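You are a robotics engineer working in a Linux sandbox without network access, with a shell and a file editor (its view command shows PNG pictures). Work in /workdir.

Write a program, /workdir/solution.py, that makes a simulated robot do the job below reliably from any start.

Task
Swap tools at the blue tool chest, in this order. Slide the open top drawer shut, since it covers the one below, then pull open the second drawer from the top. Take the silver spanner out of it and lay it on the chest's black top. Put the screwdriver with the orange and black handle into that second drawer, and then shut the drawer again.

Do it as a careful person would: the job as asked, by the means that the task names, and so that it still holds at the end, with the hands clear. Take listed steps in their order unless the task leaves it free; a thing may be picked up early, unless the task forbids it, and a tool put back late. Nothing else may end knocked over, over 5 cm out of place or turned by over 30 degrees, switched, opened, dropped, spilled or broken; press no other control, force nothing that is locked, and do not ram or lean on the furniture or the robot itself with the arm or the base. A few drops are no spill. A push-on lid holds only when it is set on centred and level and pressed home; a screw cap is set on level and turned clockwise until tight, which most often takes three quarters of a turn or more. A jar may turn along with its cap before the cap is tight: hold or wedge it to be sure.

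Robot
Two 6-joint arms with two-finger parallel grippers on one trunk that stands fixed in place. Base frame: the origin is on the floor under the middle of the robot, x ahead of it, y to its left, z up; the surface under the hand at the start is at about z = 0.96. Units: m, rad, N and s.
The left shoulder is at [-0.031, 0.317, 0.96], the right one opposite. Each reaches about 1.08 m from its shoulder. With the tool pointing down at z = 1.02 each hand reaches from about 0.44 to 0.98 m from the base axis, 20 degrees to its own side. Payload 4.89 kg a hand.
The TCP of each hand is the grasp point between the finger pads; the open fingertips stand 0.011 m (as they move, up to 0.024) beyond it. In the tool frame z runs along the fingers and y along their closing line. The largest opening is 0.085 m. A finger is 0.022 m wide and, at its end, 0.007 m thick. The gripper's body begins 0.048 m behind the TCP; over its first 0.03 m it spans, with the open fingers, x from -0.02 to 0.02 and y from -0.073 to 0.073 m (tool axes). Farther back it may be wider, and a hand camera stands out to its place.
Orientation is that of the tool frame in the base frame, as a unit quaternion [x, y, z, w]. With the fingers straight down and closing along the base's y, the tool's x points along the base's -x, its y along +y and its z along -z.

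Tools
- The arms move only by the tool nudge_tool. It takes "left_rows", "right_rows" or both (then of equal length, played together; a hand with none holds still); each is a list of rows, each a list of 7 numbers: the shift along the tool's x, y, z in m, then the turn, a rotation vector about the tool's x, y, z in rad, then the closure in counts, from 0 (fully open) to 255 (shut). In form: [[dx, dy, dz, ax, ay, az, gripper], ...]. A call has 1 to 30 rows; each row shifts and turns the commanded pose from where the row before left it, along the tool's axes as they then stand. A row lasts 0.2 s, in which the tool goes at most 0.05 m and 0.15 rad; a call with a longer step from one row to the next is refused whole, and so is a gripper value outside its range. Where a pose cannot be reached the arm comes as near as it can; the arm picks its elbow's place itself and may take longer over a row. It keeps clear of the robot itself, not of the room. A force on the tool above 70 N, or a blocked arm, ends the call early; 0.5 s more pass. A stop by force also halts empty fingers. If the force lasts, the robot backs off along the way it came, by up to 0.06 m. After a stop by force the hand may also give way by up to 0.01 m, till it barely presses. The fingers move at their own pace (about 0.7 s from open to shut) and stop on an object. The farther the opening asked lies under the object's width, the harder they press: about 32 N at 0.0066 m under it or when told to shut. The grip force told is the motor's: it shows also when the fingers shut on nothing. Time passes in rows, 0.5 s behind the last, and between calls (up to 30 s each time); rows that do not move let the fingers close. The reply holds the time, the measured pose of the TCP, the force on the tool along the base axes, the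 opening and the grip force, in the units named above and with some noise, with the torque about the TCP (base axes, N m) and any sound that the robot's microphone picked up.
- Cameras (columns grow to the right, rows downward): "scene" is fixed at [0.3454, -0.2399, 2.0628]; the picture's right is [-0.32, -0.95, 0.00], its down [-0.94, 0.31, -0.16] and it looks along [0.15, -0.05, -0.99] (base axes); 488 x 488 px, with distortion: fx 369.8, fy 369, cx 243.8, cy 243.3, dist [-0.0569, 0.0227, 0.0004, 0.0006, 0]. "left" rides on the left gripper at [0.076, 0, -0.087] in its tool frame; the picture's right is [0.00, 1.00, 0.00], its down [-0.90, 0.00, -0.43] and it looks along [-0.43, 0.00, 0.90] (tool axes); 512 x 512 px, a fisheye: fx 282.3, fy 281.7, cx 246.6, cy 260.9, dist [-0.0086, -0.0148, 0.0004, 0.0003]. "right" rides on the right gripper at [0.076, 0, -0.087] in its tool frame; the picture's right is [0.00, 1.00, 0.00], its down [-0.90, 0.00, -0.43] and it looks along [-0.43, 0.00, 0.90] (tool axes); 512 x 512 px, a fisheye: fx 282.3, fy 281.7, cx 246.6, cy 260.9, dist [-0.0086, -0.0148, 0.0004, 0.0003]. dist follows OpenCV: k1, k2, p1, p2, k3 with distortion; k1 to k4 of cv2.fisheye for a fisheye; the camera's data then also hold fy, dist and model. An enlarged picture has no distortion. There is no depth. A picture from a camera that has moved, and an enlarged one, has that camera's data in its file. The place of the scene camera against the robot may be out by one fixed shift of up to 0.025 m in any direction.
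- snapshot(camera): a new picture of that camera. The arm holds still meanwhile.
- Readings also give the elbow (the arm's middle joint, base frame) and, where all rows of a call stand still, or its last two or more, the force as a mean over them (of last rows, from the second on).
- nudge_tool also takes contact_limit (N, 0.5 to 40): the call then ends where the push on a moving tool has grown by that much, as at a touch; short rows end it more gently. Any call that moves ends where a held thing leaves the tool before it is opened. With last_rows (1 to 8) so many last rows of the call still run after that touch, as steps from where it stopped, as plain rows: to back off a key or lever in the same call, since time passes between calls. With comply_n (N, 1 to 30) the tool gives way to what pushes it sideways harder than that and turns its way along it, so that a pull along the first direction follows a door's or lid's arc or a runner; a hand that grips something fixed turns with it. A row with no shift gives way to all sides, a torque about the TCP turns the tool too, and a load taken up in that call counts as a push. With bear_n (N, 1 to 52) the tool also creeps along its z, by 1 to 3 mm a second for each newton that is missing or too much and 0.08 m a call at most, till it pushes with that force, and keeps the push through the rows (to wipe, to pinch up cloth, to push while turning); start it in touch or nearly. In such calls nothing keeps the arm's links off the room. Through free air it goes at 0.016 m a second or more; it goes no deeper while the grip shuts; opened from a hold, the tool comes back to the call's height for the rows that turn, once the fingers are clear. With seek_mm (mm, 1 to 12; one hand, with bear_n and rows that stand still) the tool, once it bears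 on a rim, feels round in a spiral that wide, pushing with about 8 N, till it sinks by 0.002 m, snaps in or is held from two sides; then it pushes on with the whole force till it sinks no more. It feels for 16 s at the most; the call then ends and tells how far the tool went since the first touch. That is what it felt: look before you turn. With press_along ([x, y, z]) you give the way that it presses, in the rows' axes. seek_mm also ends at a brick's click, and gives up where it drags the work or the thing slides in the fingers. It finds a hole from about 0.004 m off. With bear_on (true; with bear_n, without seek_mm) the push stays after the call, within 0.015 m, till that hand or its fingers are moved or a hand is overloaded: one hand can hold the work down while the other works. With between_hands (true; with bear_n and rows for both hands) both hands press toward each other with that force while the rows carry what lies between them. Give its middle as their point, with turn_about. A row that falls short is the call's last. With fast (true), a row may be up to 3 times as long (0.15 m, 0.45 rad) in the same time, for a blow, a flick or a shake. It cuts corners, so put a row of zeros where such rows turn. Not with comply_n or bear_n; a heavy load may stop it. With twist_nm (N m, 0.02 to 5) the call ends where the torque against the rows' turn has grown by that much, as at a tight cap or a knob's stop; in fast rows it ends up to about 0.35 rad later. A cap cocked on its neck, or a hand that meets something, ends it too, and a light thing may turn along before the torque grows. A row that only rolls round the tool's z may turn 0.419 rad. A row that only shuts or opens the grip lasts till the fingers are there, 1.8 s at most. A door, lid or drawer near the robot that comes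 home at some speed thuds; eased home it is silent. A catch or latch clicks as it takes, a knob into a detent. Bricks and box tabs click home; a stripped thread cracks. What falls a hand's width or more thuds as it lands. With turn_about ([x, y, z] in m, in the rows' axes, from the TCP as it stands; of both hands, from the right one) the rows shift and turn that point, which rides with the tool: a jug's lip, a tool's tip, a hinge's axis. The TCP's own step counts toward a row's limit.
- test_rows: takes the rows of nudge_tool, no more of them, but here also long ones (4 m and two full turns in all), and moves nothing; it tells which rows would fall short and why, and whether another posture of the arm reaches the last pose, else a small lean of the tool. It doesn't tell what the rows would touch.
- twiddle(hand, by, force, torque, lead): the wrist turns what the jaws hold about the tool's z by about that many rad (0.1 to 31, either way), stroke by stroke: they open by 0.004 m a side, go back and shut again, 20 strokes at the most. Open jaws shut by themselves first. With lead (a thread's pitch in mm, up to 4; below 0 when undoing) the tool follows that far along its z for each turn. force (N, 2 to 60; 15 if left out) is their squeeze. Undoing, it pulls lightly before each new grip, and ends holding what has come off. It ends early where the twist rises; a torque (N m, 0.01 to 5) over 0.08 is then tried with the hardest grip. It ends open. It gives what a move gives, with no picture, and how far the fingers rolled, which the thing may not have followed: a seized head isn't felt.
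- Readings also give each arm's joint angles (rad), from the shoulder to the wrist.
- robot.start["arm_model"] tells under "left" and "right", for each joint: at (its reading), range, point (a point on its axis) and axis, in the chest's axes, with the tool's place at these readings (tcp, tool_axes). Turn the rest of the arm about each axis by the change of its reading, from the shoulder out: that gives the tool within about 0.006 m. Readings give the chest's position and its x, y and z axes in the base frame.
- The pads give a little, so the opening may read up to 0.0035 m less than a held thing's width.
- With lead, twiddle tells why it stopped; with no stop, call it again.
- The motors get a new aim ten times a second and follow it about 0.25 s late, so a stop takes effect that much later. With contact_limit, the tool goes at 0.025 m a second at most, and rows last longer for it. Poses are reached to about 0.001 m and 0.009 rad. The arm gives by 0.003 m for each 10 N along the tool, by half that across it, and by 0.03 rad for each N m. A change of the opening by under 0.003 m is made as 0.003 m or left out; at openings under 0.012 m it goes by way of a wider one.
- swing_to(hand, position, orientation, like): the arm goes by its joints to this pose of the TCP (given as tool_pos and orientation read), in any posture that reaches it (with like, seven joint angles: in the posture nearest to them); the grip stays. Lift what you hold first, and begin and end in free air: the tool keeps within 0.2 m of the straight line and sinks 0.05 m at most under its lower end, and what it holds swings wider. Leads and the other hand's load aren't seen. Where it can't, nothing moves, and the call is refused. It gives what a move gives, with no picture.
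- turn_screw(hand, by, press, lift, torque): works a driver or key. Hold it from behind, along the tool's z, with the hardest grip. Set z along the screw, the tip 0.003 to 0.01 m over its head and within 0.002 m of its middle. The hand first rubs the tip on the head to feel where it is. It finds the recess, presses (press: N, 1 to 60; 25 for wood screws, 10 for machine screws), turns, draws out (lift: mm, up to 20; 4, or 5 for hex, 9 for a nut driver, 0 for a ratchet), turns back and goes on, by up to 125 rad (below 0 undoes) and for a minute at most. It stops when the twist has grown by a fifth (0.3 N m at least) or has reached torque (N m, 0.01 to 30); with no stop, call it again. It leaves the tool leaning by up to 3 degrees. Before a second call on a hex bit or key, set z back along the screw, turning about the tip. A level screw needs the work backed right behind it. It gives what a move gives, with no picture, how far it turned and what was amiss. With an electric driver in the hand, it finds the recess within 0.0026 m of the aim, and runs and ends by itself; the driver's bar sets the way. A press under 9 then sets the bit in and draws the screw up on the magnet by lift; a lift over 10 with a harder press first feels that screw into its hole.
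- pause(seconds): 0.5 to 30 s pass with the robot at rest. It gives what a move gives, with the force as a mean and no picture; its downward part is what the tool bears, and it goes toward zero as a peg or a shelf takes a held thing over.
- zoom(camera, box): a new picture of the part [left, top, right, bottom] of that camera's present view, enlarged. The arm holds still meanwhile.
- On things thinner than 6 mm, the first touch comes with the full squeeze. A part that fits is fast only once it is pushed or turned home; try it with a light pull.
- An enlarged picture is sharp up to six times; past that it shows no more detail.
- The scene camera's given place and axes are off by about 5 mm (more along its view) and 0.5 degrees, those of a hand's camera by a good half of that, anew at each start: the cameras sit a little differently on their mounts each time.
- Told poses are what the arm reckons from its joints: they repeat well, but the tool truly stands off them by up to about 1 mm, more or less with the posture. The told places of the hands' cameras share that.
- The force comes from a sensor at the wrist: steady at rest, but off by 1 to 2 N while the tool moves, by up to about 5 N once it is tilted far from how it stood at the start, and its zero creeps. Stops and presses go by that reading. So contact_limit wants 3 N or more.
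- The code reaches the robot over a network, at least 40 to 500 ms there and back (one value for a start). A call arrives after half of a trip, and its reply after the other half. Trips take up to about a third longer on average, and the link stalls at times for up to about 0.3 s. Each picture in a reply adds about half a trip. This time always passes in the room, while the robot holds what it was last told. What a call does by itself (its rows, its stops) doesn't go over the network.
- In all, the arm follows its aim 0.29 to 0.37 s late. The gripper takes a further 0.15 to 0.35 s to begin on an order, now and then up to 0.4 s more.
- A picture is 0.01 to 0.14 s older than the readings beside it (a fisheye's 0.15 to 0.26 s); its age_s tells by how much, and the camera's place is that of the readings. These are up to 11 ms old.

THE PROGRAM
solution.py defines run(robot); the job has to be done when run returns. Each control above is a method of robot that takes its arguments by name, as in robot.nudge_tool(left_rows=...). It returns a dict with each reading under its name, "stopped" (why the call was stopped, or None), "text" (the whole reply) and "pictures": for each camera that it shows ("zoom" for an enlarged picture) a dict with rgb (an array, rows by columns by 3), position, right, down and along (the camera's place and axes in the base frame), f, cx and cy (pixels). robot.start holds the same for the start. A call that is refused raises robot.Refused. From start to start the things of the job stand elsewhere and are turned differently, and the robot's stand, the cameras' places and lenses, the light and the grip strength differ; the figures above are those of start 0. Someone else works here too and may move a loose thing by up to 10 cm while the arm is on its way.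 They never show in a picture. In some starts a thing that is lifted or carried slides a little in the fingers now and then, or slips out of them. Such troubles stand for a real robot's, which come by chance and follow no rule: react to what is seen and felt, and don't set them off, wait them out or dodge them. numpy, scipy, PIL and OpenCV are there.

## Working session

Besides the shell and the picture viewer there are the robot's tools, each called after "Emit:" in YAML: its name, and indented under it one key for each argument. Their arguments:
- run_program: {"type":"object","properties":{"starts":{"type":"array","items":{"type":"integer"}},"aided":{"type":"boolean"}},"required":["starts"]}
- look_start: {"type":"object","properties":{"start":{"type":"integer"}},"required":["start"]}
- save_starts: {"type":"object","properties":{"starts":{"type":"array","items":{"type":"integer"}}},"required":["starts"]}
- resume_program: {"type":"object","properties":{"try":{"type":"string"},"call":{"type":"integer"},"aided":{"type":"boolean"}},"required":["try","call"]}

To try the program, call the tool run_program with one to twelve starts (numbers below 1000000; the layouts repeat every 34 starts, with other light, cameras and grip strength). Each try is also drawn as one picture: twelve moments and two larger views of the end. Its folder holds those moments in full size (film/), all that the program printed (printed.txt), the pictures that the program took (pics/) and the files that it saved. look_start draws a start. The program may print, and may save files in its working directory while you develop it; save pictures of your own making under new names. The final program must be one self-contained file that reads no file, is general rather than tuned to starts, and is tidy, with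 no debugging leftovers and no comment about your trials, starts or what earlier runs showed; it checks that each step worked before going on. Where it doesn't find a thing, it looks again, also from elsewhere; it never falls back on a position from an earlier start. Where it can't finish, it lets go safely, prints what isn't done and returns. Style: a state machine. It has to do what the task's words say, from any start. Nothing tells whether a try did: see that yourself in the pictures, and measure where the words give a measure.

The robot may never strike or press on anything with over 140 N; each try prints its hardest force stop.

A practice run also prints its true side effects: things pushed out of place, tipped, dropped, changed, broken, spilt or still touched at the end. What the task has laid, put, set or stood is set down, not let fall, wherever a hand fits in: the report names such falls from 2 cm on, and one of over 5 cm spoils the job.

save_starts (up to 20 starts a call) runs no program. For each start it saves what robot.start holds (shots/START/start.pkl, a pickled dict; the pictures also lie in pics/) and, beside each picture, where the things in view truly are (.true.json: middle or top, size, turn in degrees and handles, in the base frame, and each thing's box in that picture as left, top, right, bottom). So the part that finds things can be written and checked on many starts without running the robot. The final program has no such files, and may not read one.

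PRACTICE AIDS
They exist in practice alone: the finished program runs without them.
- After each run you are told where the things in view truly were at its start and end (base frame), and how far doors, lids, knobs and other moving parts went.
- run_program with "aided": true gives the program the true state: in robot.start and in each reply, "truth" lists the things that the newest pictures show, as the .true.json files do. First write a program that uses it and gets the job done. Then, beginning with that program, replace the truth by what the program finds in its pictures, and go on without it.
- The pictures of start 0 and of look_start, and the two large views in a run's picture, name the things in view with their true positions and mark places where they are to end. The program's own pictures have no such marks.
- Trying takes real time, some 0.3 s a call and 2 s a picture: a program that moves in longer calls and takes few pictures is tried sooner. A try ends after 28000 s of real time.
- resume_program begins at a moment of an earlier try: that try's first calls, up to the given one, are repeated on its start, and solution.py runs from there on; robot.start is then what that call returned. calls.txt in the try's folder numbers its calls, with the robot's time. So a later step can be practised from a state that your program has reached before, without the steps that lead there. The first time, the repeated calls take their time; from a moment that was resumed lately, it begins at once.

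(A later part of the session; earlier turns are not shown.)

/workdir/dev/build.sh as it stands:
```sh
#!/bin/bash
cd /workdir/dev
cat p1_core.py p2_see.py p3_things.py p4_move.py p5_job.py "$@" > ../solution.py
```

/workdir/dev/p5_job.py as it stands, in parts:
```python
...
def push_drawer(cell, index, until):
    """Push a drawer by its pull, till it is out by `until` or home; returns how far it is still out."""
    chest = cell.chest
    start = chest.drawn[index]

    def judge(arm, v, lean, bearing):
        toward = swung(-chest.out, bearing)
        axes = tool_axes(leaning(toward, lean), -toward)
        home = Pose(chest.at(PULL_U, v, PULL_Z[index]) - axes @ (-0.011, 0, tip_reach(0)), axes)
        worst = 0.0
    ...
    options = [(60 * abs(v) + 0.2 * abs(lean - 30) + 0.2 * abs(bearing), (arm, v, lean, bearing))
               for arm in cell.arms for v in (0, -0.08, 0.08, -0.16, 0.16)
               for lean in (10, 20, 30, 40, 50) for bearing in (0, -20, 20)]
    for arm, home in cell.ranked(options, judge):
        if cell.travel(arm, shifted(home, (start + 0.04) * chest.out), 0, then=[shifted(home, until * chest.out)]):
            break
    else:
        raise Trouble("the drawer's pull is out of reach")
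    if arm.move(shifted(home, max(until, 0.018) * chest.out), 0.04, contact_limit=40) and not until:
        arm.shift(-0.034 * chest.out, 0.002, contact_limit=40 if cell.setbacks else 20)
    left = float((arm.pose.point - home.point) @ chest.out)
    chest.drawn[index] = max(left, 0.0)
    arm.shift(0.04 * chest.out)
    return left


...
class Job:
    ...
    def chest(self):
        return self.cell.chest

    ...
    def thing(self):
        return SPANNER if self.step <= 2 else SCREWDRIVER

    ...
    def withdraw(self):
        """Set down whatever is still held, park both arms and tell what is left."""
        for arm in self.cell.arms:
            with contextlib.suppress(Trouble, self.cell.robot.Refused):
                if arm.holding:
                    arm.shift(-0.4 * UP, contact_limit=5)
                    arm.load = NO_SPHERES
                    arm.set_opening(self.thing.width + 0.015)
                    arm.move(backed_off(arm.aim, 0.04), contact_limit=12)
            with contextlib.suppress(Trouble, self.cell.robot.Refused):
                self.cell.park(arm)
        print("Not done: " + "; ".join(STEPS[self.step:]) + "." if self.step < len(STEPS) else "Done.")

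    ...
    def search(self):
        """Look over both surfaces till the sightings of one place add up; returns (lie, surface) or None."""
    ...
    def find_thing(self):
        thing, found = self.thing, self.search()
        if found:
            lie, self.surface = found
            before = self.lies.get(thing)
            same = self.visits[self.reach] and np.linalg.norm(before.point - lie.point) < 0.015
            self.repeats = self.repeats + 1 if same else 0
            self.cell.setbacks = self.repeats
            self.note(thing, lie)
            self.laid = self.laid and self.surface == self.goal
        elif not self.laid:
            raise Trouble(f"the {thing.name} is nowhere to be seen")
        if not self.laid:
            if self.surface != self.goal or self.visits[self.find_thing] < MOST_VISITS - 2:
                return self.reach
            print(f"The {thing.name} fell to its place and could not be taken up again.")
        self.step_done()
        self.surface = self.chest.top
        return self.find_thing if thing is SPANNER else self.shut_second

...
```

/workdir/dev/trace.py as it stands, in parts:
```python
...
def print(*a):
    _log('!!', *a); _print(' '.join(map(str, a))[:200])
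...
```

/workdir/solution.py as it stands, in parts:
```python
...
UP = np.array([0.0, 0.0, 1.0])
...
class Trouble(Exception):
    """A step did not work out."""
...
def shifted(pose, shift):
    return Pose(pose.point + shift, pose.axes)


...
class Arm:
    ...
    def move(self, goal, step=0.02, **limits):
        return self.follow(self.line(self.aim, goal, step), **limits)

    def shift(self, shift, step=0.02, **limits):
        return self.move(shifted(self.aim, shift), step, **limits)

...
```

```bash
cd /workdir/runs; for d in 01[3-6]_start*; do n=$(grep -c "slipped out" $d/trace.txt); if [ $n -gt 0 ]; then echo $d; grep -B3 "slipped out" $d/trace.txt | grep -E "STOP|slipped|left the" | cut -c1-230; fi; done
```

```text
013_start14
    201.2 l 6 12 [0.1022, -0.133, 1.031] F [0.7, -0.4, -0.1] w 0.0 STOP 6 (left hand): the held thing left the tool; the comman 
!! The screwdriver: it slipped out of the fingers.
013_start16
    121.0 r 10  [0.3977, -0.0894, 0.9484] F [-0.1, 0.7, 0.5] w 0.0 STOP 5 (right hand): the held thing left the tool; the comma ['heard: thud']
!! The spanner: it slipped out of the fingers.
015_start0
    203.0 r 3 5 [0.1178, -0.1469, 1.0064] F [-0.3, -0.3, 0.9] w 0.0 STOP 3 (right hand): the held thing left the tool; the comma 
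!! The spanner: it slipped out of the fingers.
    275.5 r 21  [0.0413, 0.0475, 1.0384] F [-0.5, -0.2, 0.6] w 0.0 STOP 7 (right hand): the held thing left the tool; the comma 
!! The screwdriver: it slipped out of the fingers.
    311.9 r 8  [0.3545, 0.0014, 0.8426] F [-0.9, -0.6, 0.3] w 0.0 STOP 8 (right hand): the held thing left the tool; the comma 
!! The screwdriver: it slipped out of the fingers.
    345.8 r 6 12 [0.3364, -0.0384, 0.8273] F [-0.8, -0.5, -0.4] w 0.0 STOP 5 (right hand): the held thing left the tool; the comma 
!! The screwdriver: it slipped out of the fingers.
015_start21
    117.2 r 16  [0.3264, 0.097, 1.0757] F [-0.8, 0.7, 0.1] w 0.0 STOP 6 (right hand): the held thing left the tool; the comma ['heard: thud']
!! The spanner: it slipped out of the fingers.
016_start28
    183.0 l 8  [0.3942, -0.0362, 0.9214] F [-0.5, 0.8, 0.8] w 0.0 STOP 5 (left hand): the held thing left the tool; the comman ['heard: thud']
!! The screwdriver: it slipped out of the fingers.
016_start30
    159.2 l 14  [0.1828, -0.1412, 1.0415] F [0.8, -0.3, 0.5] w 0.0 STOP 6 (left hand): the held thing left the tool; the comman 
!! The screwdriver: it slipped out of the fingers.
    189.8 l 8  [0.3822, -0.1275, 0.8667] F [0.4, 0.3, 0.5] w 0.0 STOP 8 (left hand): the held thing left the tool; the comman 
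!! The screwdriver: it slipped out of the fingers.
016_start31
    106.1 r 8  [0.3684, 0.0179, 1.0398] F [0.0, 0.5, 0.3] w 0.0 STOP 8 (right hand): the held thing left the tool; the comma ['heard: thud']
!! The spanner: it slipped out of the fingers.
    133.8 r 10  [0.3707, 0.023, 1.0905] F [0.2, 0.6, 0.0] w 0.0 STOP 10 (right hand): the held thing left the tool; the comm ['heard: thud']
!! The spanner: it slipped out of the fingers.
    163.5 r 13  [0.3082, 0.0252, 1.0767] F [0.6, 0.8, 0.3] w 0.0 STOP 4 (right hand): the held thing left the tool; the comma ['heard: thud']
!! The spanner: it slipped out of the fingers.
    251.0 r 8  [0.465, 0.1265, 0.9335] F [0.1, 0.3, 0.2] w 0.0 STOP 5 (right hand): the held thing left the tool; the comma ['heard: thud']
!! The screwdriver: it slipped out of the fingers.
```

Emit:
run_program:
  starts: [34,35,36,37,38,39,40,41,42,43,44,45]
  aided: true

```text
start 34: the program ran to its end; ended at 317 s after 140 calls; force stops 0; side effects: none; picture: runs/017_start34/film.png
truly, at the start (base frame, m): top tool chest drawer middle [0.53, -0.459, 0.872], slid to 0.12 (shut 0.0, open 0.375); tool chest top top [0.684, -0.614, 0.96], turned -135.0 degrees; cross screwdriver middle [0.66, -0.687, 0.975], turned 139.0 degrees
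truly, at the end (base frame, m): top tool chest drawer middle [0.615, -0.544, 0.872], slid to -0.0 (shut 0.0, open 0.375); second tool chest drawer middle [0.615, -0.544, 0.779], slid to -0.0 (shut 0.0, open 0.375); spanner middle [0.721, -0.445, 0.964], turned -163.0 degrees; tool chest top top [0.684, -0.614, 0.96], turned -135.0 degrees; cross screwdriver middle [0.618, -0.483, 0.774], turned 42.0 degrees
truly, parts that move: top tool chest drawer slides from 0 (shut) to 375 (open) mm: 120 at the start, 0 to 120 on the way, -0 at the end; third tool chest drawer slides from 0 (shut) to 375 (open) mm: 0 at the start, 0 to 0 on the way, 0 at the end; fourth tool chest drawer slides from 0 (shut) to 375 (open) mm: 0 at the start, 0 to 0 on the way, 0 at the end; fifth tool chest drawer slides from 0 (shut) to 375 (open) mm: 0 at the start, 0 to 0 on the way, 0 at the end; second tool chest drawer slides from 0 (shut) to 375 (open) mm: 195.6 at the start, -0 to 195.6 on the way, -0 at the end
rake spanner ([0.237, -0.07, 0.762], 75)
Done.

start 35: the program ran to its end; ended at 235 s after 138 calls; force stops 0; side effects: none; picture: runs/017_start35/film.png
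truly, at the start (base frame, m): top tool chest drawer middle [0.699, 0.05, 0.872], slid to 0.12 (shut 0.0, open 0.375); tool chest top top [0.918, 0.05, 0.96], turned -90.0 degrees; cross screwdriver middle [0.8, 0.14, 0.975], turned 50.0 degrees
truly, at the end (base frame, m): top tool chest drawer middle [0.819, 0.05, 0.872], slid to -0.0 (shut 0.0, open 0.375); second tool chest drawer middle [0.819, 0.05, 0.779], slid to -0.0 (shut 0.0, open 0.375); spanner middle [0.849, -0.198, 0.964], turned -1.0 degrees; tool chest top top [0.918, 0.05, 0.96], turned -90.0 degrees; vice screw bar middle [0.458, -0.58, 0.926], turned to -0.0 degrees (shut 0.0, open 200.0); vice jaw middle [0.532, -0.58, 0.95], slid to -0.0 (shut 0.0, open 0.08)
truly, parts that move: top tool chest drawer slides from 0 (shut) to 375 (open) mm: 120 at the start, 0 to 120 on the way, -0 at the end; vice screw bar turns from 0 (shut) to 200 (open) degrees: -0 at the start, -0 to -0 on the way, -0 at the end; vice jaw slides from 0 (shut) to 80 (open) mm: -0 at the start, -0 to -0 on the way, -0 at the end; fourth tool chest drawer slides from 0 (shut) to 375 (open) mm: 0 at the start, 0 to 0 on the way, 0 at the end; fifth tool chest drawer slides from 0 (shut) to 375 (open) mm: 0 at the start, 0 to 0 on the way, 0 at the end; second tool chest drawer slides from 0 (shut) to 375 (open) mm: 375 at the start, -0 to 375 on the way, -0 at the end; third tool chest drawer slides from 0 (shut) to 375 (open) mm: 0 at the start, 0 to 0 on the way, 0 at the end
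The spanner: it slipped out of the fingers.
Done.

start 36: the program ran to its end; ended at 329 s after 178 calls; force stops 0; side effects: none; picture: runs/017_start36/film.png
truly, at the start (base frame, m): top tool chest drawer middle [0.749, 0.05, 0.872], slid to 0.12 (shut 0.0, open 0.375); tool chest top top [0.968, 0.05, 0.96], turned -90.0 degrees; cross screwdriver middle [0.934, 0.029, 0.975], turned 90.0 degrees
truly, at the end (base frame, m): top tool chest drawer middle [0.869, 0.05, 0.872], slid to -0.0 (shut 0.0, open 0.375); second tool chest drawer middle [0.869, 0.05, 0.779], slid to -0.0 (shut 0.0, open 0.375); spanner middle [0.877, 0.298, 0.964], turned 31.0 degrees; tool chest top top [0.968, 0.05, 0.96], turned -90.0 degrees
truly, parts that move: top tool chest drawer slides from 0 (shut) to 375 (open) mm: 120 at the start, -0 to 120 on the way, -0 at the end; fourth tool chest drawer slides from 0 (shut) to 375 (open) mm: 0 at the start, 0 to 0 on the way, 0 at the end; fifth tool chest drawer slides from 0 (shut) to 375 (open) mm: 0 at the start, 0 to 0 on the way, 0 at the end; second tool chest drawer slides from 0 (shut) to 375 (open) mm: 374.9 at the start, -0 to 374.9 on the way, -0 at the end; third tool chest drawer slides from 0 (shut) to 375 (open) mm: 0 at the start, 0 to 0 on the way, 0 at the end
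The spanner: it slipped out of the fingers.
The spanner: it slipped out of the fingers.
The spanner: it slipped out of the fingers.
Done.

start 37: the program ran to its end; ended at 243 s after 117 calls; force stops 0; side effects: none; picture: runs/017_start37/film.png
truly, at the start (base frame, m): top tool chest drawer middle [0.699, 0.0, 0.872], slid to 0.12 (shut 0.0, open 0.375); tool chest top top [0.918, 0.0, 0.96], turned -90.0 degrees; cross screwdriver middle [0.799, 0.013, 0.975], turned -173.0 degrees
truly, at the end (base frame, m): top tool chest drawer middle [0.819, 0.0, 0.872], slid to -0.0 (shut 0.0, open 0.375); second tool chest drawer middle [0.819, 0.0, 0.779], slid to -0.0 (shut 0.0, open 0.375); spanner middle [0.851, -0.196, 0.964], turned 16.0 degrees; tool chest top top [0.918, 0.0, 0.96], turned -90.0 degrees; cross screwdriver middle [0.865, -0.028, 0.774], turned -149.0 degrees
truly, parts that move: top tool chest drawer slides from 0 (shut) to 375 (open) mm: 120 at the start, -0 to 120 on the way, -0 at the end; fifth tool chest drawer slides from 0 (shut) to 375 (open) mm: 0 at the start, 0 to 0 on the way, 0 at the end; second tool chest drawer slides from 0 (shut) to 375 (open) mm: 375 at the start, -0 to 375 on the way, -0 at the end; third tool chest drawer slides from 0 (shut) to 375 (open) mm: 0 at the start, 0 to 0 on the way, 0 at the end
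Done.

start 38: the program ran to its end; ended at 332 s after 164 calls; force stops 0; side effects: none; picture: runs/017_start38/film.png
truly, at the start (base frame, m): top tool chest drawer middle [0.699, 0.0, 0.872], slid to 0.12 (shut 0.0, open 0.375); tool chest top top [0.918, 0.0, 0.96], turned -90.0 degrees; cross screwdriver middle [0.935, -0.064, 0.975], turned -126.0 degrees
truly, at the end (base frame, m): top tool chest drawer middle [0.819, 0.0, 0.872], slid to -0.0 (shut 0.0, open 0.375); second tool chest drawer middle [0.819, 0.0, 0.779], slid to -0.0 (shut 0.0, open 0.375); spanner middle [0.793, 0.143, 0.964], turned 91.0 degrees; tool chest top top [0.918, 0.0, 0.96], turned -90.0 degrees; cross screwdriver middle [0.885, -0.087, 0.774], turned -121.0 degrees
truly, parts that move: top tool chest drawer slides from 0 (shut) to 375 (open) mm: 120 at the start, -0 to 120 on the way, -0 at the end; fifth tool chest drawer slides from 0 (shut) to 375 (open) mm: 0 at the start, 0 to 0 on the way, 0 at the end; second tool chest drawer slides from 0 (shut) to 375 (open) mm: 375 at the start, -0 to 375 on the way, -0 at the end; third tool chest drawer slides from 0 (shut) to 375 (open) mm: 0 at the start, 0 to 0 on the way, 0 at the end
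The spanner: it slipped out of the fingers.
The spanner: it slipped out of the fingers.
Done.

start 39: the program ran to its end; ended at 250 s after 122 calls; force stops 0; side effects: none; picture: runs/017_start39/film.png
truly, at the start (base frame, m): top tool chest drawer middle [0.699, 0.1, 0.872], slid to 0.12 (shut 0.0, open 0.375); tool chest top top [0.918, 0.1, 0.96], turned -90.0 degrees; cross screwdriver middle [0.92, 0.088, 0.975], turned 141.0 degrees
truly, at the end (base frame, m): top tool chest drawer middle [0.819, 0.1, 0.872], slid to -0.0 (shut 0.0, open 0.375); second tool chest drawer middle [0.819, 0.1, 0.779], slid to -0.0 (shut 0.0, open 0.375); spanner middle [0.823, -0.096, 0.964], turned -44.0 degrees; tool chest top top [0.918, 0.1, 0.96], turned -90.0 degrees; vice screw bar middle [0.458, -0.53, 0.926], turned to -0.0 degrees (shut 0.0, open 200.0); vice jaw middle [0.533, -0.53, 0.95], slid to -0.0 (shut 0.0, open 0.08)
truly, parts that move: top tool chest drawer slides from 0 (shut) to 375 (open) mm: 120 at the start, -0 to 120 on the way, -0 at the end; vice screw bar turns from 0 (shut) to 200 (open) degrees: -0 at the start, -0 to -0 on the way, -0 at the end; vice jaw slides from 0 (shut) to 80 (open) mm: -0 at the start, -0 to -0 on the way, -0 at the end; fifth tool chest drawer slides from 0 (shut) to 375 (open) mm: 0 at the start, 0 to 0 on the way, 0 at the end; second tool chest drawer slides from 0 (shut) to 375 (open) mm: 375 at the start, -0 to 375 on the way, -0 at the end; third tool chest drawer slides from 0 (shut) to 375 (open) mm: 0 at the start, 0 to 0 on the way, 0 at the end
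Done.

start 40: the program ran to its end; ended at 270 s after 122 calls; force stops 0; side effects: none; picture: runs/017_start40/film.png
truly, at the start (base frame, m): top tool chest drawer middle [0.749, 0.1, 0.872], slid to 0.12 (shut 0.0, open 0.375); tool chest top top [0.968, 0.1, 0.96], turned -90.0 degrees; cross screwdriver middle [1.042, -0.067, 0.975], turned 48.0 degrees; vice jaw middle [0.582, -0.53, 0.95], slid to -0.0 (shut 0.0, open 0.08); flat screwdriver middle [0.774, -0.035, 0.867], turned -90.0 degrees; vice screw bar middle [0.508, -0.53, 0.926], turned to -0.0 degrees (shut 0.0, open 200.0)
truly, at the end (base frame, m): top tool chest drawer middle [0.869, 0.1, 0.872], slid to -0.0 (shut 0.0, open 0.375); second tool chest drawer middle [0.869, 0.1, 0.779], slid to -0.0 (shut 0.0, open 0.375); spanner middle [0.815, -0.055, 0.964], turned -89.0 degrees; tool chest top top [0.968, 0.1, 0.96], turned -90.0 degrees; vice screw bar middle [0.508, -0.53, 0.926], turned to -0.0 degrees (shut 0.0, open 200.0); vice jaw middle [0.582, -0.53, 0.95], slid to -0.0 (shut 0.0, open 0.08)
truly, parts that move: top tool chest drawer slides from 0 (shut) to 375 (open) mm: 120 at the start, -0 to 120 on the way, -0 at the end; vice jaw slides from 0 (shut) to 80 (open) mm: -0 at the start, -0 to -0 on the way, -0 at the end; vice screw bar turns from 0 (shut) to 200 (open) degrees: -0 at the start, -0 to -0 on the way, -0 at the end; fifth tool chest drawer slides from 0 (shut) to 375 (open) mm: 0 at the start, 0 to 0 on the way, 0 at the end; second tool chest drawer slides from 0 (shut) to 375 (open) mm: 375 at the start, -0 to 375 on the way, -0 at the end; third tool chest drawer slides from 0 (shut) to 375 (open) mm: 0 at the start, 0 to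 0 on the way, 0 at the end
Done.

start 41: the program ran to its end; ended at 309 s after 154 calls; force stops 0; side effects: none; picture: runs/017_start41/film.png
truly, at the start (base frame, m): top tool chest drawer middle [0.749, 0.05, 0.872], slid to 0.12 (shut 0.0, open 0.375); tool chest top top [0.968, 0.05, 0.96], turned -90.0 degrees; cross screwdriver middle [0.916, 0.137, 0.975], turned -10.0 degrees
truly, at the end (base frame, m): top tool chest drawer middle [0.869, 0.05, 0.872], slid to -0.0 (shut 0.0, open 0.375); second tool chest drawer middle [0.869, 0.05, 0.779], slid to -0.0 (shut 0.0, open 0.375); spanner middle [0.817, -0.097, 0.964], turned 90.0 degrees; tool chest top top [0.968, 0.05, 0.96], turned -90.0 degrees
truly, parts that move: top tool chest drawer slides from 0 (shut) to 375 (open) mm: 120 at the start, -0 to 120 on the way, -0 at the end; fourth tool chest drawer slides from 0 (shut) to 375 (open) mm: 0 at the start, 0 to 0 on the way, 0 at the end; fifth tool chest drawer slides from 0 (shut) to 375 (open) mm: 0 at the start, 0 to 0 on the way, 0 at the end; second tool chest drawer slides from 0 (shut) to 375 (open) mm: 375 at the start, -0 to 375 on the way, -0 at the end; third tool chest drawer slides from 0 (shut) to 375 (open) mm: 0 at the start, 0 to 0 on the way, 0 at the end
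The spanner: it slipped out of the fingers.
The spanner was not between the fingers.
Done.

start 42: the program ran to its end; ended at 229 s after 119 calls; force stops 0; side effects: none; picture: runs/017_start42/film.png
truly, at the start (base frame, m): top tool chest drawer middle [0.699, 0.05, 0.872], slid to 0.12 (shut 0.0, open 0.375); tool chest top top [0.918, 0.05, 0.96], turned -90.0 degrees; cross screwdriver middle [0.86, 0.046, 0.975], turned -170.0 degrees; vice jaw middle [0.533, -0.58, 0.95], slid to -0.0 (shut 0.0, open 0.08); vice screw bar middle [0.458, -0.58, 0.926], turned to -0.0 degrees (shut 0.0, open 200.0)
truly, at the end (base frame, m): top tool chest drawer middle [0.819, 0.05, 0.872], slid to -0.0 (shut 0.0, open 0.375); second tool chest drawer middle [0.819, 0.05, 0.779], slid to -0.0 (shut 0.0, open 0.375); spanner middle [0.853, 0.244, 0.964], turned 15.0 degrees; tool chest top top [0.918, 0.05, 0.96], turned -90.0 degrees; vice screw bar middle [0.458, -0.58, 0.926], turned to -0.0 degrees (shut 0.0, open 200.0); vice jaw middle [0.533, -0.58, 0.95], slid to -0.0 (shut 0.0, open 0.08)
truly, parts that move: top tool chest drawer slides from 0 (shut) to 375 (open) mm: 120 at the start, 0 to 120 on the way, -0 at the end; vice jaw slides from 0 (shut) to 80 (open) mm: -0 at the start, -0 to -0 on the way, -0 at the end; vice screw bar turns from 0 (shut) to 200 (open) degrees: -0 at the start, -0 to -0 on the way, -0 at the end; second tool chest drawer slides from 0 (shut) to 375 (open) mm: 375 at the start, -0 to 375 on the way, -0 at the end; third tool chest drawer slides from 0 (shut) to 375 (open) mm: 0 at the start, 0 to 0 on the way, 0 at the end
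Done.

start 43: the program ran to its end; ended at 234 s after 119 calls; force stops 0; side effects: none; picture: runs/017_start43/film.png
truly, at the start (base frame, m): top tool chest drawer middle [0.699, 0.05, 0.872], slid to 0.12 (shut 0.0, open 0.375); tool chest top top [0.918, 0.05, 0.96], turned -90.0 degrees; cross screwdriver middle [0.937, -0.002, 0.975], turned 49.0 degrees
truly, at the end (base frame, m): top tool chest drawer middle [0.819, 0.05, 0.872], slid to -0.0 (shut 0.0, open 0.375); second tool chest drawer middle [0.819, 0.05, 0.779], slid to -0.0 (shut 0.0, open 0.375); spanner middle [0.761, 0.091, 0.964], turned 91.0 degrees; tool chest top top [0.918, 0.05, 0.96], turned -90.0 degrees; cross screwdriver middle [0.92, 0.008, 0.774], turned 77.0 degrees; vice screw bar middle [0.458, -0.58, 0.926], turned to -0.0 degrees (shut 0.0, open 200.0); vice jaw middle [0.533, -0.58, 0.95], slid to -0.0 (shut 0.0, open 0.08)
truly, parts that move: top tool chest drawer slides from 0 (shut) to 375 (open) mm: 120 at the start, 0 to 120 on the way, -0 at the end; vice screw bar turns from 0 (shut) to 200 (open) degrees: -0 at the start, -0 to -0 on the way, -0 at the end; vice jaw slides from 0 (shut) to 80 (open) mm: -0 at the start, -0 to -0 on the way, -0 at the end; second tool chest drawer slides from 0 (shut) to 375 (open) mm: 375 at the start, -0 to 375 on the way, -0 at the end; third tool chest drawer slides from 0 (shut) to 375 (open) mm: 0 at the start, 0 to 0 on the way, 0 at the end
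Done.

start 44: the program ran to its end; ended at 218 s after 121 calls; force stops 0; side effects: none; picture: runs/017_start44/film.png
truly, at the start (base frame, m): top tool chest drawer middle [0.699, 0.0, 0.872], slid to 0.12 (shut 0.0, open 0.375); tool chest top top [0.918, 0.0, 0.96], turned -90.0 degrees; cross screwdriver middle [0.897, 0.128, 0.975], turned 11.0 degrees
truly, at the end (base frame, m): top tool chest drawer middle [0.819, 0.0, 0.872], slid to -0.0 (shut 0.0, open 0.375); second tool chest drawer middle [0.819, 0.0, 0.779], slid to -0.0 (shut 0.0, open 0.375); spanner middle [0.859, -0.101, 0.964], turned 14.0 degrees; tool chest top top [0.918, 0.0, 0.96], turned -90.0 degrees
truly, parts that move: top tool chest drawer slides from 0 (shut) to 375 (open) mm: 120 at the start, 0 to 120 on the way, -0 at the end; fourth tool chest drawer slides from 0 (shut) to 375 (open) mm: 0 at the start, 0 to 0 on the way, 0 at the end; fifth tool chest drawer slides from 0 (shut) to 375 (open) mm: 0 at the start, 0 to 0 on the way, 0 at the end; second tool chest drawer slides from 0 (shut) to 375 (open) mm: 375 at the start, -0 to 375 on the way, -0 at the end; third tool chest drawer slides from 0 (shut) to 375 (open) mm: 0 at the start, 0 to 0 on the way, 0 at the end
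Done.

start 45: the program ran to its end; ended at 276 s after 136 calls; force stops 0; side effects: none; picture: runs/017_start45/film.png
truly, at the start (base frame, m): top tool chest drawer middle [0.699, 0.05, 0.872], slid to 0.12 (shut 0.0, open 0.375); tool chest top top [0.918, 0.05, 0.96], turned -90.0 degrees; cross screwdriver middle [0.966, 0.077, 0.975], turned -112.0 degrees
truly, at the end (base frame, m): top tool chest drawer middle [0.819, 0.05, 0.872], slid to -0.0 (shut 0.0, open 0.375); second tool chest drawer middle [0.819, 0.05, 0.779], slid to -0.0 (shut 0.0, open 0.375); spanner middle [0.821, -0.147, 0.964], turned 135.0 degrees; tool chest top top [0.918, 0.05, 0.96], turned -90.0 degrees; vice screw bar middle [0.458, -0.58, 0.926], turned to -0.0 degrees (shut 0.0, open 200.0); vice jaw middle [0.532, -0.58, 0.95], slid to -0.0 (shut 0.0, open 0.08)
truly, parts that move: top tool chest drawer slides from 0 (shut) to 375 (open) mm: 120 at the start, -0 to 120 on the way, -0 at the end; vice screw bar turns from 0 (shut) to 200 (open) degrees: -0 at the start, -0 to -0 on the way, -0 at the end; vice jaw slides from 0 (shut) to 80 (open) mm: -0 at the start, -0 to -0 on the way, -0 at the end; fifth tool chest drawer slides from 0 (shut) to 375 (open) mm: 0 at the start, 0 to 0 on the way, 0 at the end; second tool chest drawer slides from 0 (shut) to 375 (open) mm: 375 at the start, -0 to 375 on the way, -0 at the end; third tool chest drawer slides from 0 (shut) to 375 (open) mm: 0 at the start, 0 to 0 on the way, 0 at the end
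The spanner: it slipped out of the fingers.
Done.
```

```bash
cd /workdir/dev; cat > digest.py <<'E'
import sys,re,glob,json,numpy as np
AB=dict(find_chest='C',shut_top='T',unlatch='U',draw_out='D',check_open='O',find_thing='f',reach='r',take_aim='a',pick_up='p',rake='RAKE',carry='c',set_down='s',slipped='!',shut_second='S',check_shut='K',withdraw='W')
for d in sorted(sum((glob.glob('/workdir/runs/'+a+'_start*') for a in sys.argv[1:]),[])):
    t=open(d+'/trace.txt').read().split('\n')
    seq=''.join(AB[l.split()[1]] for l in t if l.startswith('state'))
    F=[np.linalg.norm(eval(re.search(r'F (\[.*?\])',l).group(1))) for l in t if ' F [' in l]
    heard=set(re.findall(r"heard: ([a-z, ]+)",'\n'.join(t)))
    msgs=[l[3:] for l in t if l.startswith('!!') and 'slipped' not in l and 'Done' not in l]
    ns=sum('sight' in l for l in t)
    sc=[float(re.search(r'\) ([0-9.]+) truth',l).group(1)) for l in t if 'sight spanner' in l and 'None 0' not in l]
    print(d.split('/')[-1],seq,'Fmax %.0f'%max(F),heard or '','sights',ns,'minscore',min(sc) if sc else None,msgs or '')
E
python3 digest.py 016 017
```

```text
016_start26 CTUDOfrapcsffrapcsfSSKW Fmax 10 {'click'} sights 6 minscore 0.73 
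016_start27 CTUDOfrapcsffrapcsfSSKW Fmax 10 {'click'} sights 6 minscore 0.65 
016_start28 CTUDOfrapcsffrapc!frapcsfSSKW Fmax 10 {'thud', 'click'} sights 8 minscore 0.71 
016_start29 CTUDOfrapcsffrapcsfSSKW Fmax 10 {'click'} sights 6 minscore 0.66 
016_start30 CTUDOfrapcsffrapc!frapc!frapcsfSSKW Fmax 15 {'click'} sights 10 minscore 0.61 
016_start31 CTUDOfrapc!frapc!frapc!frapcsffrapc!frapcsfSSKW Fmax 9 {'thud', 'click'} sights 15 minscore 0.54 
016_start32 CTUDOfrapcsffrapcsfSSKW Fmax 11 {'click'} sights 6 minscore 0.67 
017_start34 CTUDOfrRAKEfrapcsffrapcsfSKW Fmax 8 {'click'} sights 8 minscore 0.37 
017_start35 CTUDOfrapc!frapcsffrapcsfSSKW Fmax 11 {'click'} sights 8 minscore 0.63 
017_start36 CTUDOfrapc!frapc!frap!frapcsffrapcsfSSKW Fmax 10 {'thud', 'click'} sights 12 minscore 0.6 
017_start37 CTUDOfrapcsffrapcsfSSKW Fmax 11 {'click'} sights 6 minscore 0.63 
017_start38 CTUDOfrapc!frapcs!frapcsffrapcsfSSKW Fmax 9 {'click'} sights 10 minscore 0.74 
017_start39 CTUDOfrapcsffrapcsfSSKW Fmax 11 {'click'} sights 6 minscore 0.74 
017_start40 CTUDOfrapcsffrapcsfSSKW Fmax 11 {'click'} sights 6 minscore 0.69 
017_start41 CTUDOfrap!frapfrapcsffrapcsfSSKW Fmax 10 {'click'} sights 10 minscore 0.66 ['The spanner was not between the fingers.']
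017_start42 CTUDOfrapcsffrapcsfSSKW Fmax 10 {'click'} sights 6 minscore 0.28 
017_start43 CTUDOfrapcsffrapcsfSSKW Fmax 12 {'click'} sights 6 minscore 0.63 
017_start44 CTUDOfrapcsffrapcsfSSKW Fmax 9 {'click'} sights 6 minscore 0.37 
017_start45 CTUDOfrap!frapcsffrapcsfSSKW Fmax 9 {'click'} sights 8 minscore 0.77 
```

```bash
cd /workdir/runs/017_start41; awk '/state find_thing spanner/{f=1} f' trace.txt | head -48 | cut -c1-200; echo; grep -E "sight" ../017_start42/trace.txt ../017_start44/trace.txt | cut -c1-160
```

```text
state find_thing spanner 94.7
    96.8 r 1  [0.3822, -0.0, 1.0656] F [0.1, -0.2, -0.2] w 0.0848  
    98.0 r 1  [0.3822, -0.0, 1.0656] F [0.0, -0.4, -0.2] w 0.0848  
  sight spanner 0.759 ([0.377, 0.024, 0.762], -45) 0.75 truth (([0.375, 0.022, 0.762], -45), 1)
state reach spanner 98.0
    102.6 r 1  [0.3822, -0.0, 1.0656] F [-0.1, -0.3, 0.0] w 0.0428  
    105.2 r 8  [0.3761, 0.0236, 0.8412] F [0.1, -0.2, 0.3] w 0.0428  
state take_aim spanner 105.2
  grip right [ 0.  0. -1.] 0.043
    106.4 r 1  [0.3763, 0.0236, 0.8411] F [0.0, -0.2, 0.7] w 0.0428  
  sight spanner 0.759 ([0.375, 0.022, 0.762], -45) 0.69 truth (([0.375, 0.022, 0.762], -45), 1)
    109.0 r 1 8 [0.3748, 0.0214, 0.841] F [-0.3, -0.3, 0.5] w 0.0428  
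state pick_up spanner 109.0
    112.0 r 3 5 [0.3749, 0.021, 0.7896] F [0.2, 0.2, 0.3] w 0.0428  
    114.4 r 10 4 [0.3748, 0.0209, 0.7809] F [-0.1, -0.6, 1.1] w 0.0428 STOP 8 (right hand): touch by as muc 
    115.6 r 1  [0.3756, 0.0218, 0.782] F [0.1, -0.3, 0.2] w 0.0428  
    117.5 r 1  [0.3751, 0.0211, 0.7828] F [-0.4, -0.4, 3.3] w 0.0136  
    120.9 r 6 12 [0.3757, 0.0227, 0.8411] F [-0.2, 0.0, -0.4] w 0.0 STOP 6 (right hand): the held thing left the tool; the comma 
    122.3 r 2  [0.3757, 0.0228, 0.8408] F [0.0, 0.0, -0.3] w 0.0  
!! The spanner: it slipped out of the fingers.
state slipped spanner 122.3
state find_thing spanner 122.3
    125.3 r 8  [0.3828, -0.0004, 1.0655] F [-0.3, -0.3, -0.4] w 0.0  
    127.3 r 1  [0.3823, -0.0001, 1.0657] F [0.1, -0.3, 0.0] w 0.0852  
    128.5 r 1  [0.3823, -0.0001, 1.0657] F [0.0, -0.4, 0.1] w 0.0852  
  sight spanner 0.759 ([0.393, 0.038, 0.762], -42) 0.67 truth (([0.391, 0.036, 0.762], -42), 179)
state reach spanner 128.5
    132.8 r 1  [0.3823, -0.0001, 1.0657] F [0.2, -0.6, -0.3] w 0.0423  
    135.2 r 7  [0.3928, 0.0377, 0.842] F [0.3, -0.2, 0.6] w 0.0423  
state take_aim spanner 135.2
  grip right [ 0.  0. -1.] 0.043
    136.4 r 1  [0.3928, 0.0377, 0.8415] F [0.1, 0.0, 0.5] w 0.0423  
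  sight spanner 0.759 ([0.391, 0.036, 0.762], -42) 0.7 truth (([0.391, 0.036, 0.762], -42), 179)
    139.2 r 1 8 [0.391, 0.0353, 0.8415] F [-0.1, -0.3, 0.2] w 0.0423  
state pick_up spanner 139.2
    142.3 r 3 5 [0.3909, 0.036, 0.7897] F [0.1, -0.2, 0.3] w 0.0423  
    144.6 r 10 4 [0.3911, 0.0358, 0.7807] F [0.3, -0.2, 1.0] w 0.0423 STOP 7 (right hand): touch by as muc 
    145.8 r 1  [0.3911, 0.0359, 0.7817] F [0.0, -0.5, 0.3] w 0.0423  
    147.6 r 1  [0.3911, 0.0358, 0.7827] F [0.1, -0.6, 2.3] w 0.0  
    149.4 r 1  [0.3909, 0.0353, 0.7817] F [0.1, 0.2, 0.3] w 0.0428  
    152.8 r 3 12 [0.391, 0.0352, 0.8412] F [0.3, 0.0, -0.5] w 0.0428  
!! The spanner was not between the fingers.
state find_thing spanner 152.8
    155.5 r 7  [0.383, -0.0005, 1.065] F [0.2, -0.5, -0.6] w 0.0428  
    157.3 r 1  [0.3823, -0.0, 1.0649] F [-0.1, -0.4, -0.6] w 0.0852  
    158.6 r 1  [0.3823, -0.0, 1.0649] F [-0.3, -0.3, -0.6] w 0.0852  
  sight spanner 0.759 ([0.363, -0.05, 0.762], -45) 0.7 truth (([0.362, -0.05, 0.762], -44), 179)
state reach spanner 158.6

../017_start42/trace.txt:  sight spanner 0.759 ([0.267, -0.058, 0.762], -153) 0.51 truth (([0.266, -0.053, 0.762], -154), 1)
../017_start42/trace.txt:  sight spanner 0.759 ([0.277, -0.048, 0.762], 27) 0.28 truth (([0.266, -0.053, 0.762], -154), 1)
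../017_start42/trace.txt:  sight spanner 0.96 ([0.06, -0.198, 0.963], -165) 0.74 truth (([0.062, -0.192, 0.964], -165), 1)
../017_start42/trace.txt:  sight screwdriver 0.96 ([0.007, -0.006, 0.975], 8) 1.0 truth (([-0.001, -0.005, 0.975], 10), 0)
../017_start42/trace.txt:  sight screwdriver 0.96 ([0.006, -0.006, 0.975], 8) 1.0 truth (([-0.001, -0.005, 0.975], 10), 0)
../017_start42/trace.txt:  sight screwdriver 0.759 ([0.384, 0.001, 0.774], 31) 1.0 truth (([0.377, -0.001, 0.773], 32), 0)
../017_start44/trace.txt:  sight spanner 0.759 ([0.273, 0.08, 0.762], -129) 0.47 truth (([0.269, 0.076, 0.762], -131), 1)
../017_start44/trace.txt:  sight spanner 0.759 ([0.275, 0.082, 0.762], -130) 0.37 truth (([0.269, 0.076, 0.762], -131), 1)
../017_start44/trace.txt:  sight spanner 0.96 ([0.058, 0.094, 0.963], -167) 0.72 truth (([0.055, 0.095, 0.964], -166), 1)
../017_start44/trace.txt:  sight screwdriver 0.96 ([0.067, -0.123, 0.975], -171) 1.0 truth (([0.073, -0.123, 0.975], -169), 0)
../017_start44/trace.txt:  sight screwdriver 0.96 ([0.064, -0.125, 0.975], -170) 1.0 truth (([0.073, -0.123, 0.975], -169), 0)
../017_start44/trace.txt:  sight screwdriver 0.759 ([0.387, -0.087, 0.774], -106) 1.0 truth (([0.385, -0.079, 0.773], -106), 0)
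```

```bash
cd /workdir/runs; for d in 01[5-7]_start*; do echo -n "$d: "; awk '/^state/{s=$2} /heard/ && /click/{printf "%s ", s}' $d/trace.txt; echo; done | sed 's/_start/:/' | cut -c5- | paste - - ; echo; awk '/state shut_top/,/state check_open/' 017_start39/trace.txt | cut -c1-170; awk '/state shut_second/,/state withdraw/' 017_start39/trace.txt | cut -c1-170
```

```text
0: shut_top shut_second 	20: shut_top shut_second 
21: shut_top shut_second 	22: shut_top shut_second 
23: shut_top shut_second 	24: shut_top shut_second 
25: shut_top shut_second 	26: shut_top shut_second 
27: shut_top shut_second 	28: shut_top shut_second 
29: shut_top shut_second 	30: shut_top shut_second 
31: shut_top shut_second 	32: shut_top shut_second 
34: shut_top shut_second 	35: shut_top shut_second 
36: shut_top shut_second 	37: shut_top shut_second 
38: shut_top shut_second 	39: shut_top shut_second 
40: shut_top shut_second 	41: shut_top shut_second 
42: shut_top shut_second 	43: shut_top shut_second 
44: shut_top shut_second 	45: shut_top shut_second 

state shut_top spanner 9.9
    12.9 l 1  [0.2464, -0.0033, 1.2786] F [0.9, 0.9, 0.6] w 0.0  
    15.8 l 10  [0.4439, -0.0006, 0.9328] F [1.2, 0.9, 2.1] w 0.0  
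    22.5 l 4 40 [0.3017, -0.0003, 0.932] F [-2.7, 1.4, 1.7] w 0.0  
    26.3 l 17 20 [0.2811, -0.0005, 0.9321] F [-4.2, 0.7, 2.0] w 0.0 STOP 15 (left hand): touch by as muc ['heard: click']
    27.7 l 2  [0.3201, -0.0007, 0.9315] F [1.1, 0.5, 1.2] w 0.0  
state unlatch spanner 27.7
    31.6 l 13  [0.5587, -0.2434, 1.2761] F [0.4, 1.1, -0.1] w 0.0  
    33.3 r 1  [0.5543, 0.4365, 1.2796] F [0.1, -0.4, -0.1] w 0.0553  
    39.5 r 26  [0.3198, -0.0009, 0.8239] F [0.1, -0.1, 2.7] w 0.0553  
    42.9 r 2 8 [0.2595, -0.0011, 0.8236] F [-0.3, -0.1, 2.9] w 0.0553  
    45.5 r 1  [0.2596, -0.0009, 0.8225] F [0.3, -0.2, -0.5] w 0.0236  
    47.9 r 7  [0.2769, -0.0008, 0.8226] F [6.7, 2.8, -3.0] w 0.0232  
    50.6 r 9  [0.3427, -0.0006, 0.8225] F [5.4, 0.1, -5.6] w 0.0232  
    54.1 r 1  [0.3434, -0.0005, 0.8214] F [0.3, 0.2, 3.0] w 0.0553  
    55.5 r 2  [0.3846, -0.0008, 0.8246] F [0.5, 0.2, 2.6] w 0.0553  
state draw_out spanner 55.5
    58.6 r 1  [0.3846, -0.0009, 0.8246] F [0.8, -0.1, 2.6] w 0.0  
    59.8 r 1  [0.4001, -0.001, 0.8244] F [0.5, 0.1, 2.4] w 0.0  
    61.9 r 6  [0.4001, -0.0015, 1.0399] F [0.2, -0.1, 2.0] w 0.0  
    67.7 r 24  [0.3112, -0.0007, 0.893] F [0.2, 0.9, 1.2] w 0.0  
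    68.8 r 1  [0.2962, -0.0008, 0.8924] F [0.3, 1.3, 0.9] w 0.0  
    71.8 r 3 6 [0.2758, -0.0002, 0.8476] F [0.4, 0.8, 1.4] w 0.0  
    83.8 r 7 40 [0.5525, 0.0004, 0.8474] F [5.3, -1.0, 2.9] w 0.0  
    87.8 r 15 8 [0.5788, 0.0007, 0.8476] F [10.6, 0.6, 0.9] w 0.0  
    88.9 r 1  [0.5704, -0.0001, 0.8477] F [0.2, 0.7, 0.6] w 0.0  
    90.4 r 3  [0.5947, -0.0, 0.9017] F [0.7, 1.1, 0.5] w 0.0  
state check_open spanner 90.4
state shut_second screwdriver 198.7
    202.4 l 10  [0.554, -0.2448, 1.2791] F [0.0, 0.0, -0.2] w 0.0851  
    204.4 r 1  [0.5534, 0.4394, 1.2788] F [0.2, 0.0, 0.5] w 0.0  
    208.8 r 16  [0.6986, 0.0006, 0.8394] F [0.7, 0.3, 1.4] w 0.0  
    221.5 r 8 40 [0.4054, -0.0001, 0.8389] F [-4.1, 2.0, 1.4] w 0.0  
    222.8 r 2  [0.4444, 0.0005, 0.8386] F [0.8, 1.3, 1.1] w 0.0  
state shut_second screwdriver 222.8
    224.2 r 1  [0.4445, 0.0004, 0.8386] F [1.0, 1.2, 0.9] w 0.0  
    231.0 r 4 40 [0.2995, 0.0004, 0.8392] F [-1.4, 0.8, -0.4] w 0.0  
    234.5 r 17 20 [0.2824, 0.0004, 0.8387] F [-1.7, 1.3, 1.1] w 0.0 STOP 14 (right hand): touch by as mu ['heard: click']
    235.9 r 2  [0.3218, 0.0005, 0.8389] F [0.7, 1.0, 1.4] w 0.0  
state check_shut screwdriver 235.9
    240.7 r 17  [0.5561, 0.4375, 1.2769] F [-0.1, 0.4, -0.3] w 0.0  
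    244.4 l 13  [0.1957, 0.001, 1.0629] F [0.0, 0.2, -0.9] w 0.0851  
    245.6 l 1  [0.196, 0.0008, 1.0632] F [-0.6, 0.7, -0.8] w 0.0851  
  drawer 1 None [0.0, 0.0]
state withdraw screwdriver 245.6
```

```bash
cd /workdir/dev; python3 - <<'E'
s=open('p5_job.py').read()
old="""    if arm.move(shifted(home, max(until, 0.018) * chest.out), 0.04, contact_limit=40) and not until:
        arm.shift(-0.034 * chest.out, 0.002, contact_limit=40 if cell.setbacks else 20)
"""
new="""    if arm.move(shifted(home, max(until, 0.018) * chest.out), 0.04, contact_limit=40) and not until:
        for force in (20, 40):
            arm.move(shifted(home, -0.016 * chest.out), 0.002, contact_limit=force)
            if "heard: click" in cell.reading["text"]:
                break
"""
assert old in s; s=s.replace(old,new)
s=s.replace('''"""Push a drawer by its pull, till it is out by `until` or home; returns how far it is still out."""''',
'''"""Push a drawer by its pull till it is out by `until`, or clicks home; returns how far it is still out."""''')
old="""        elif not self.laid:
            raise Trouble(f"the {thing.name} is nowhere to be seen")
"""
new="""        elif self.laid:
            print(f"The {thing.name} was felt to rest in its place, but cannot be seen there.")
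        else:
            raise Trouble(f"the {thing.name} is nowhere to be seen")
"""
assert old in s; s=s.replace(old,new)
s=s.replace("arm.shift(-0.4 * UP, contact_limit=5)","arm.shift(-0.45 * UP, contact_limit=5)")
open('p5_job.py','w').write(s)
E
./build.sh; python3 -m pyflakes ../solution.py 2>&1 | head; python3 - <<'E'
import ast,re,collections
src=open('/workdir/solution.py').read()
t=ast.parse(src)
names=[]
for n in ast.walk(t):
    if isinstance(n,(ast.FunctionDef,ast.ClassDef)): names.append(n.name)
for n in t.body:
    if isinstance(n,ast.Assign):
        for x in ast.walk(n.targets[0]):
            if isinstance(x,ast.Name): names.append(x.id)
    if isinstance(n,(ast.Import,ast.ImportFrom)): names+= [a.asname or a.name for a in n.names]
print('used once:',[n for n in names if len(re.findall(r'\b'+n+r'\b',src))<2])
print('long lines',[(i+1,len(l)) for i,l in enumerate(src.split('\n')) if len(l)>120])
print(re.findall(r'.*(?:truth|trial|debug|TODO|open\().*',src))
E
grep -rh "heard" ../runs/017_start39/trace.txt ../runs/016_start31/trace.txt | sed 's/.*\[.heard/heard/' | sort | uniq -c
```

```text
python3.13: No module named pyflakes
used once: []
long lines [(407, 125), (626, 121), (734, 124), (807, 124), (1002, 125), (1034, 123), (1044, 121), (1046, 121), (1315, 124)]
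['    def check_open(self):']
      4 heard: click']
      4 heard: thud']
```

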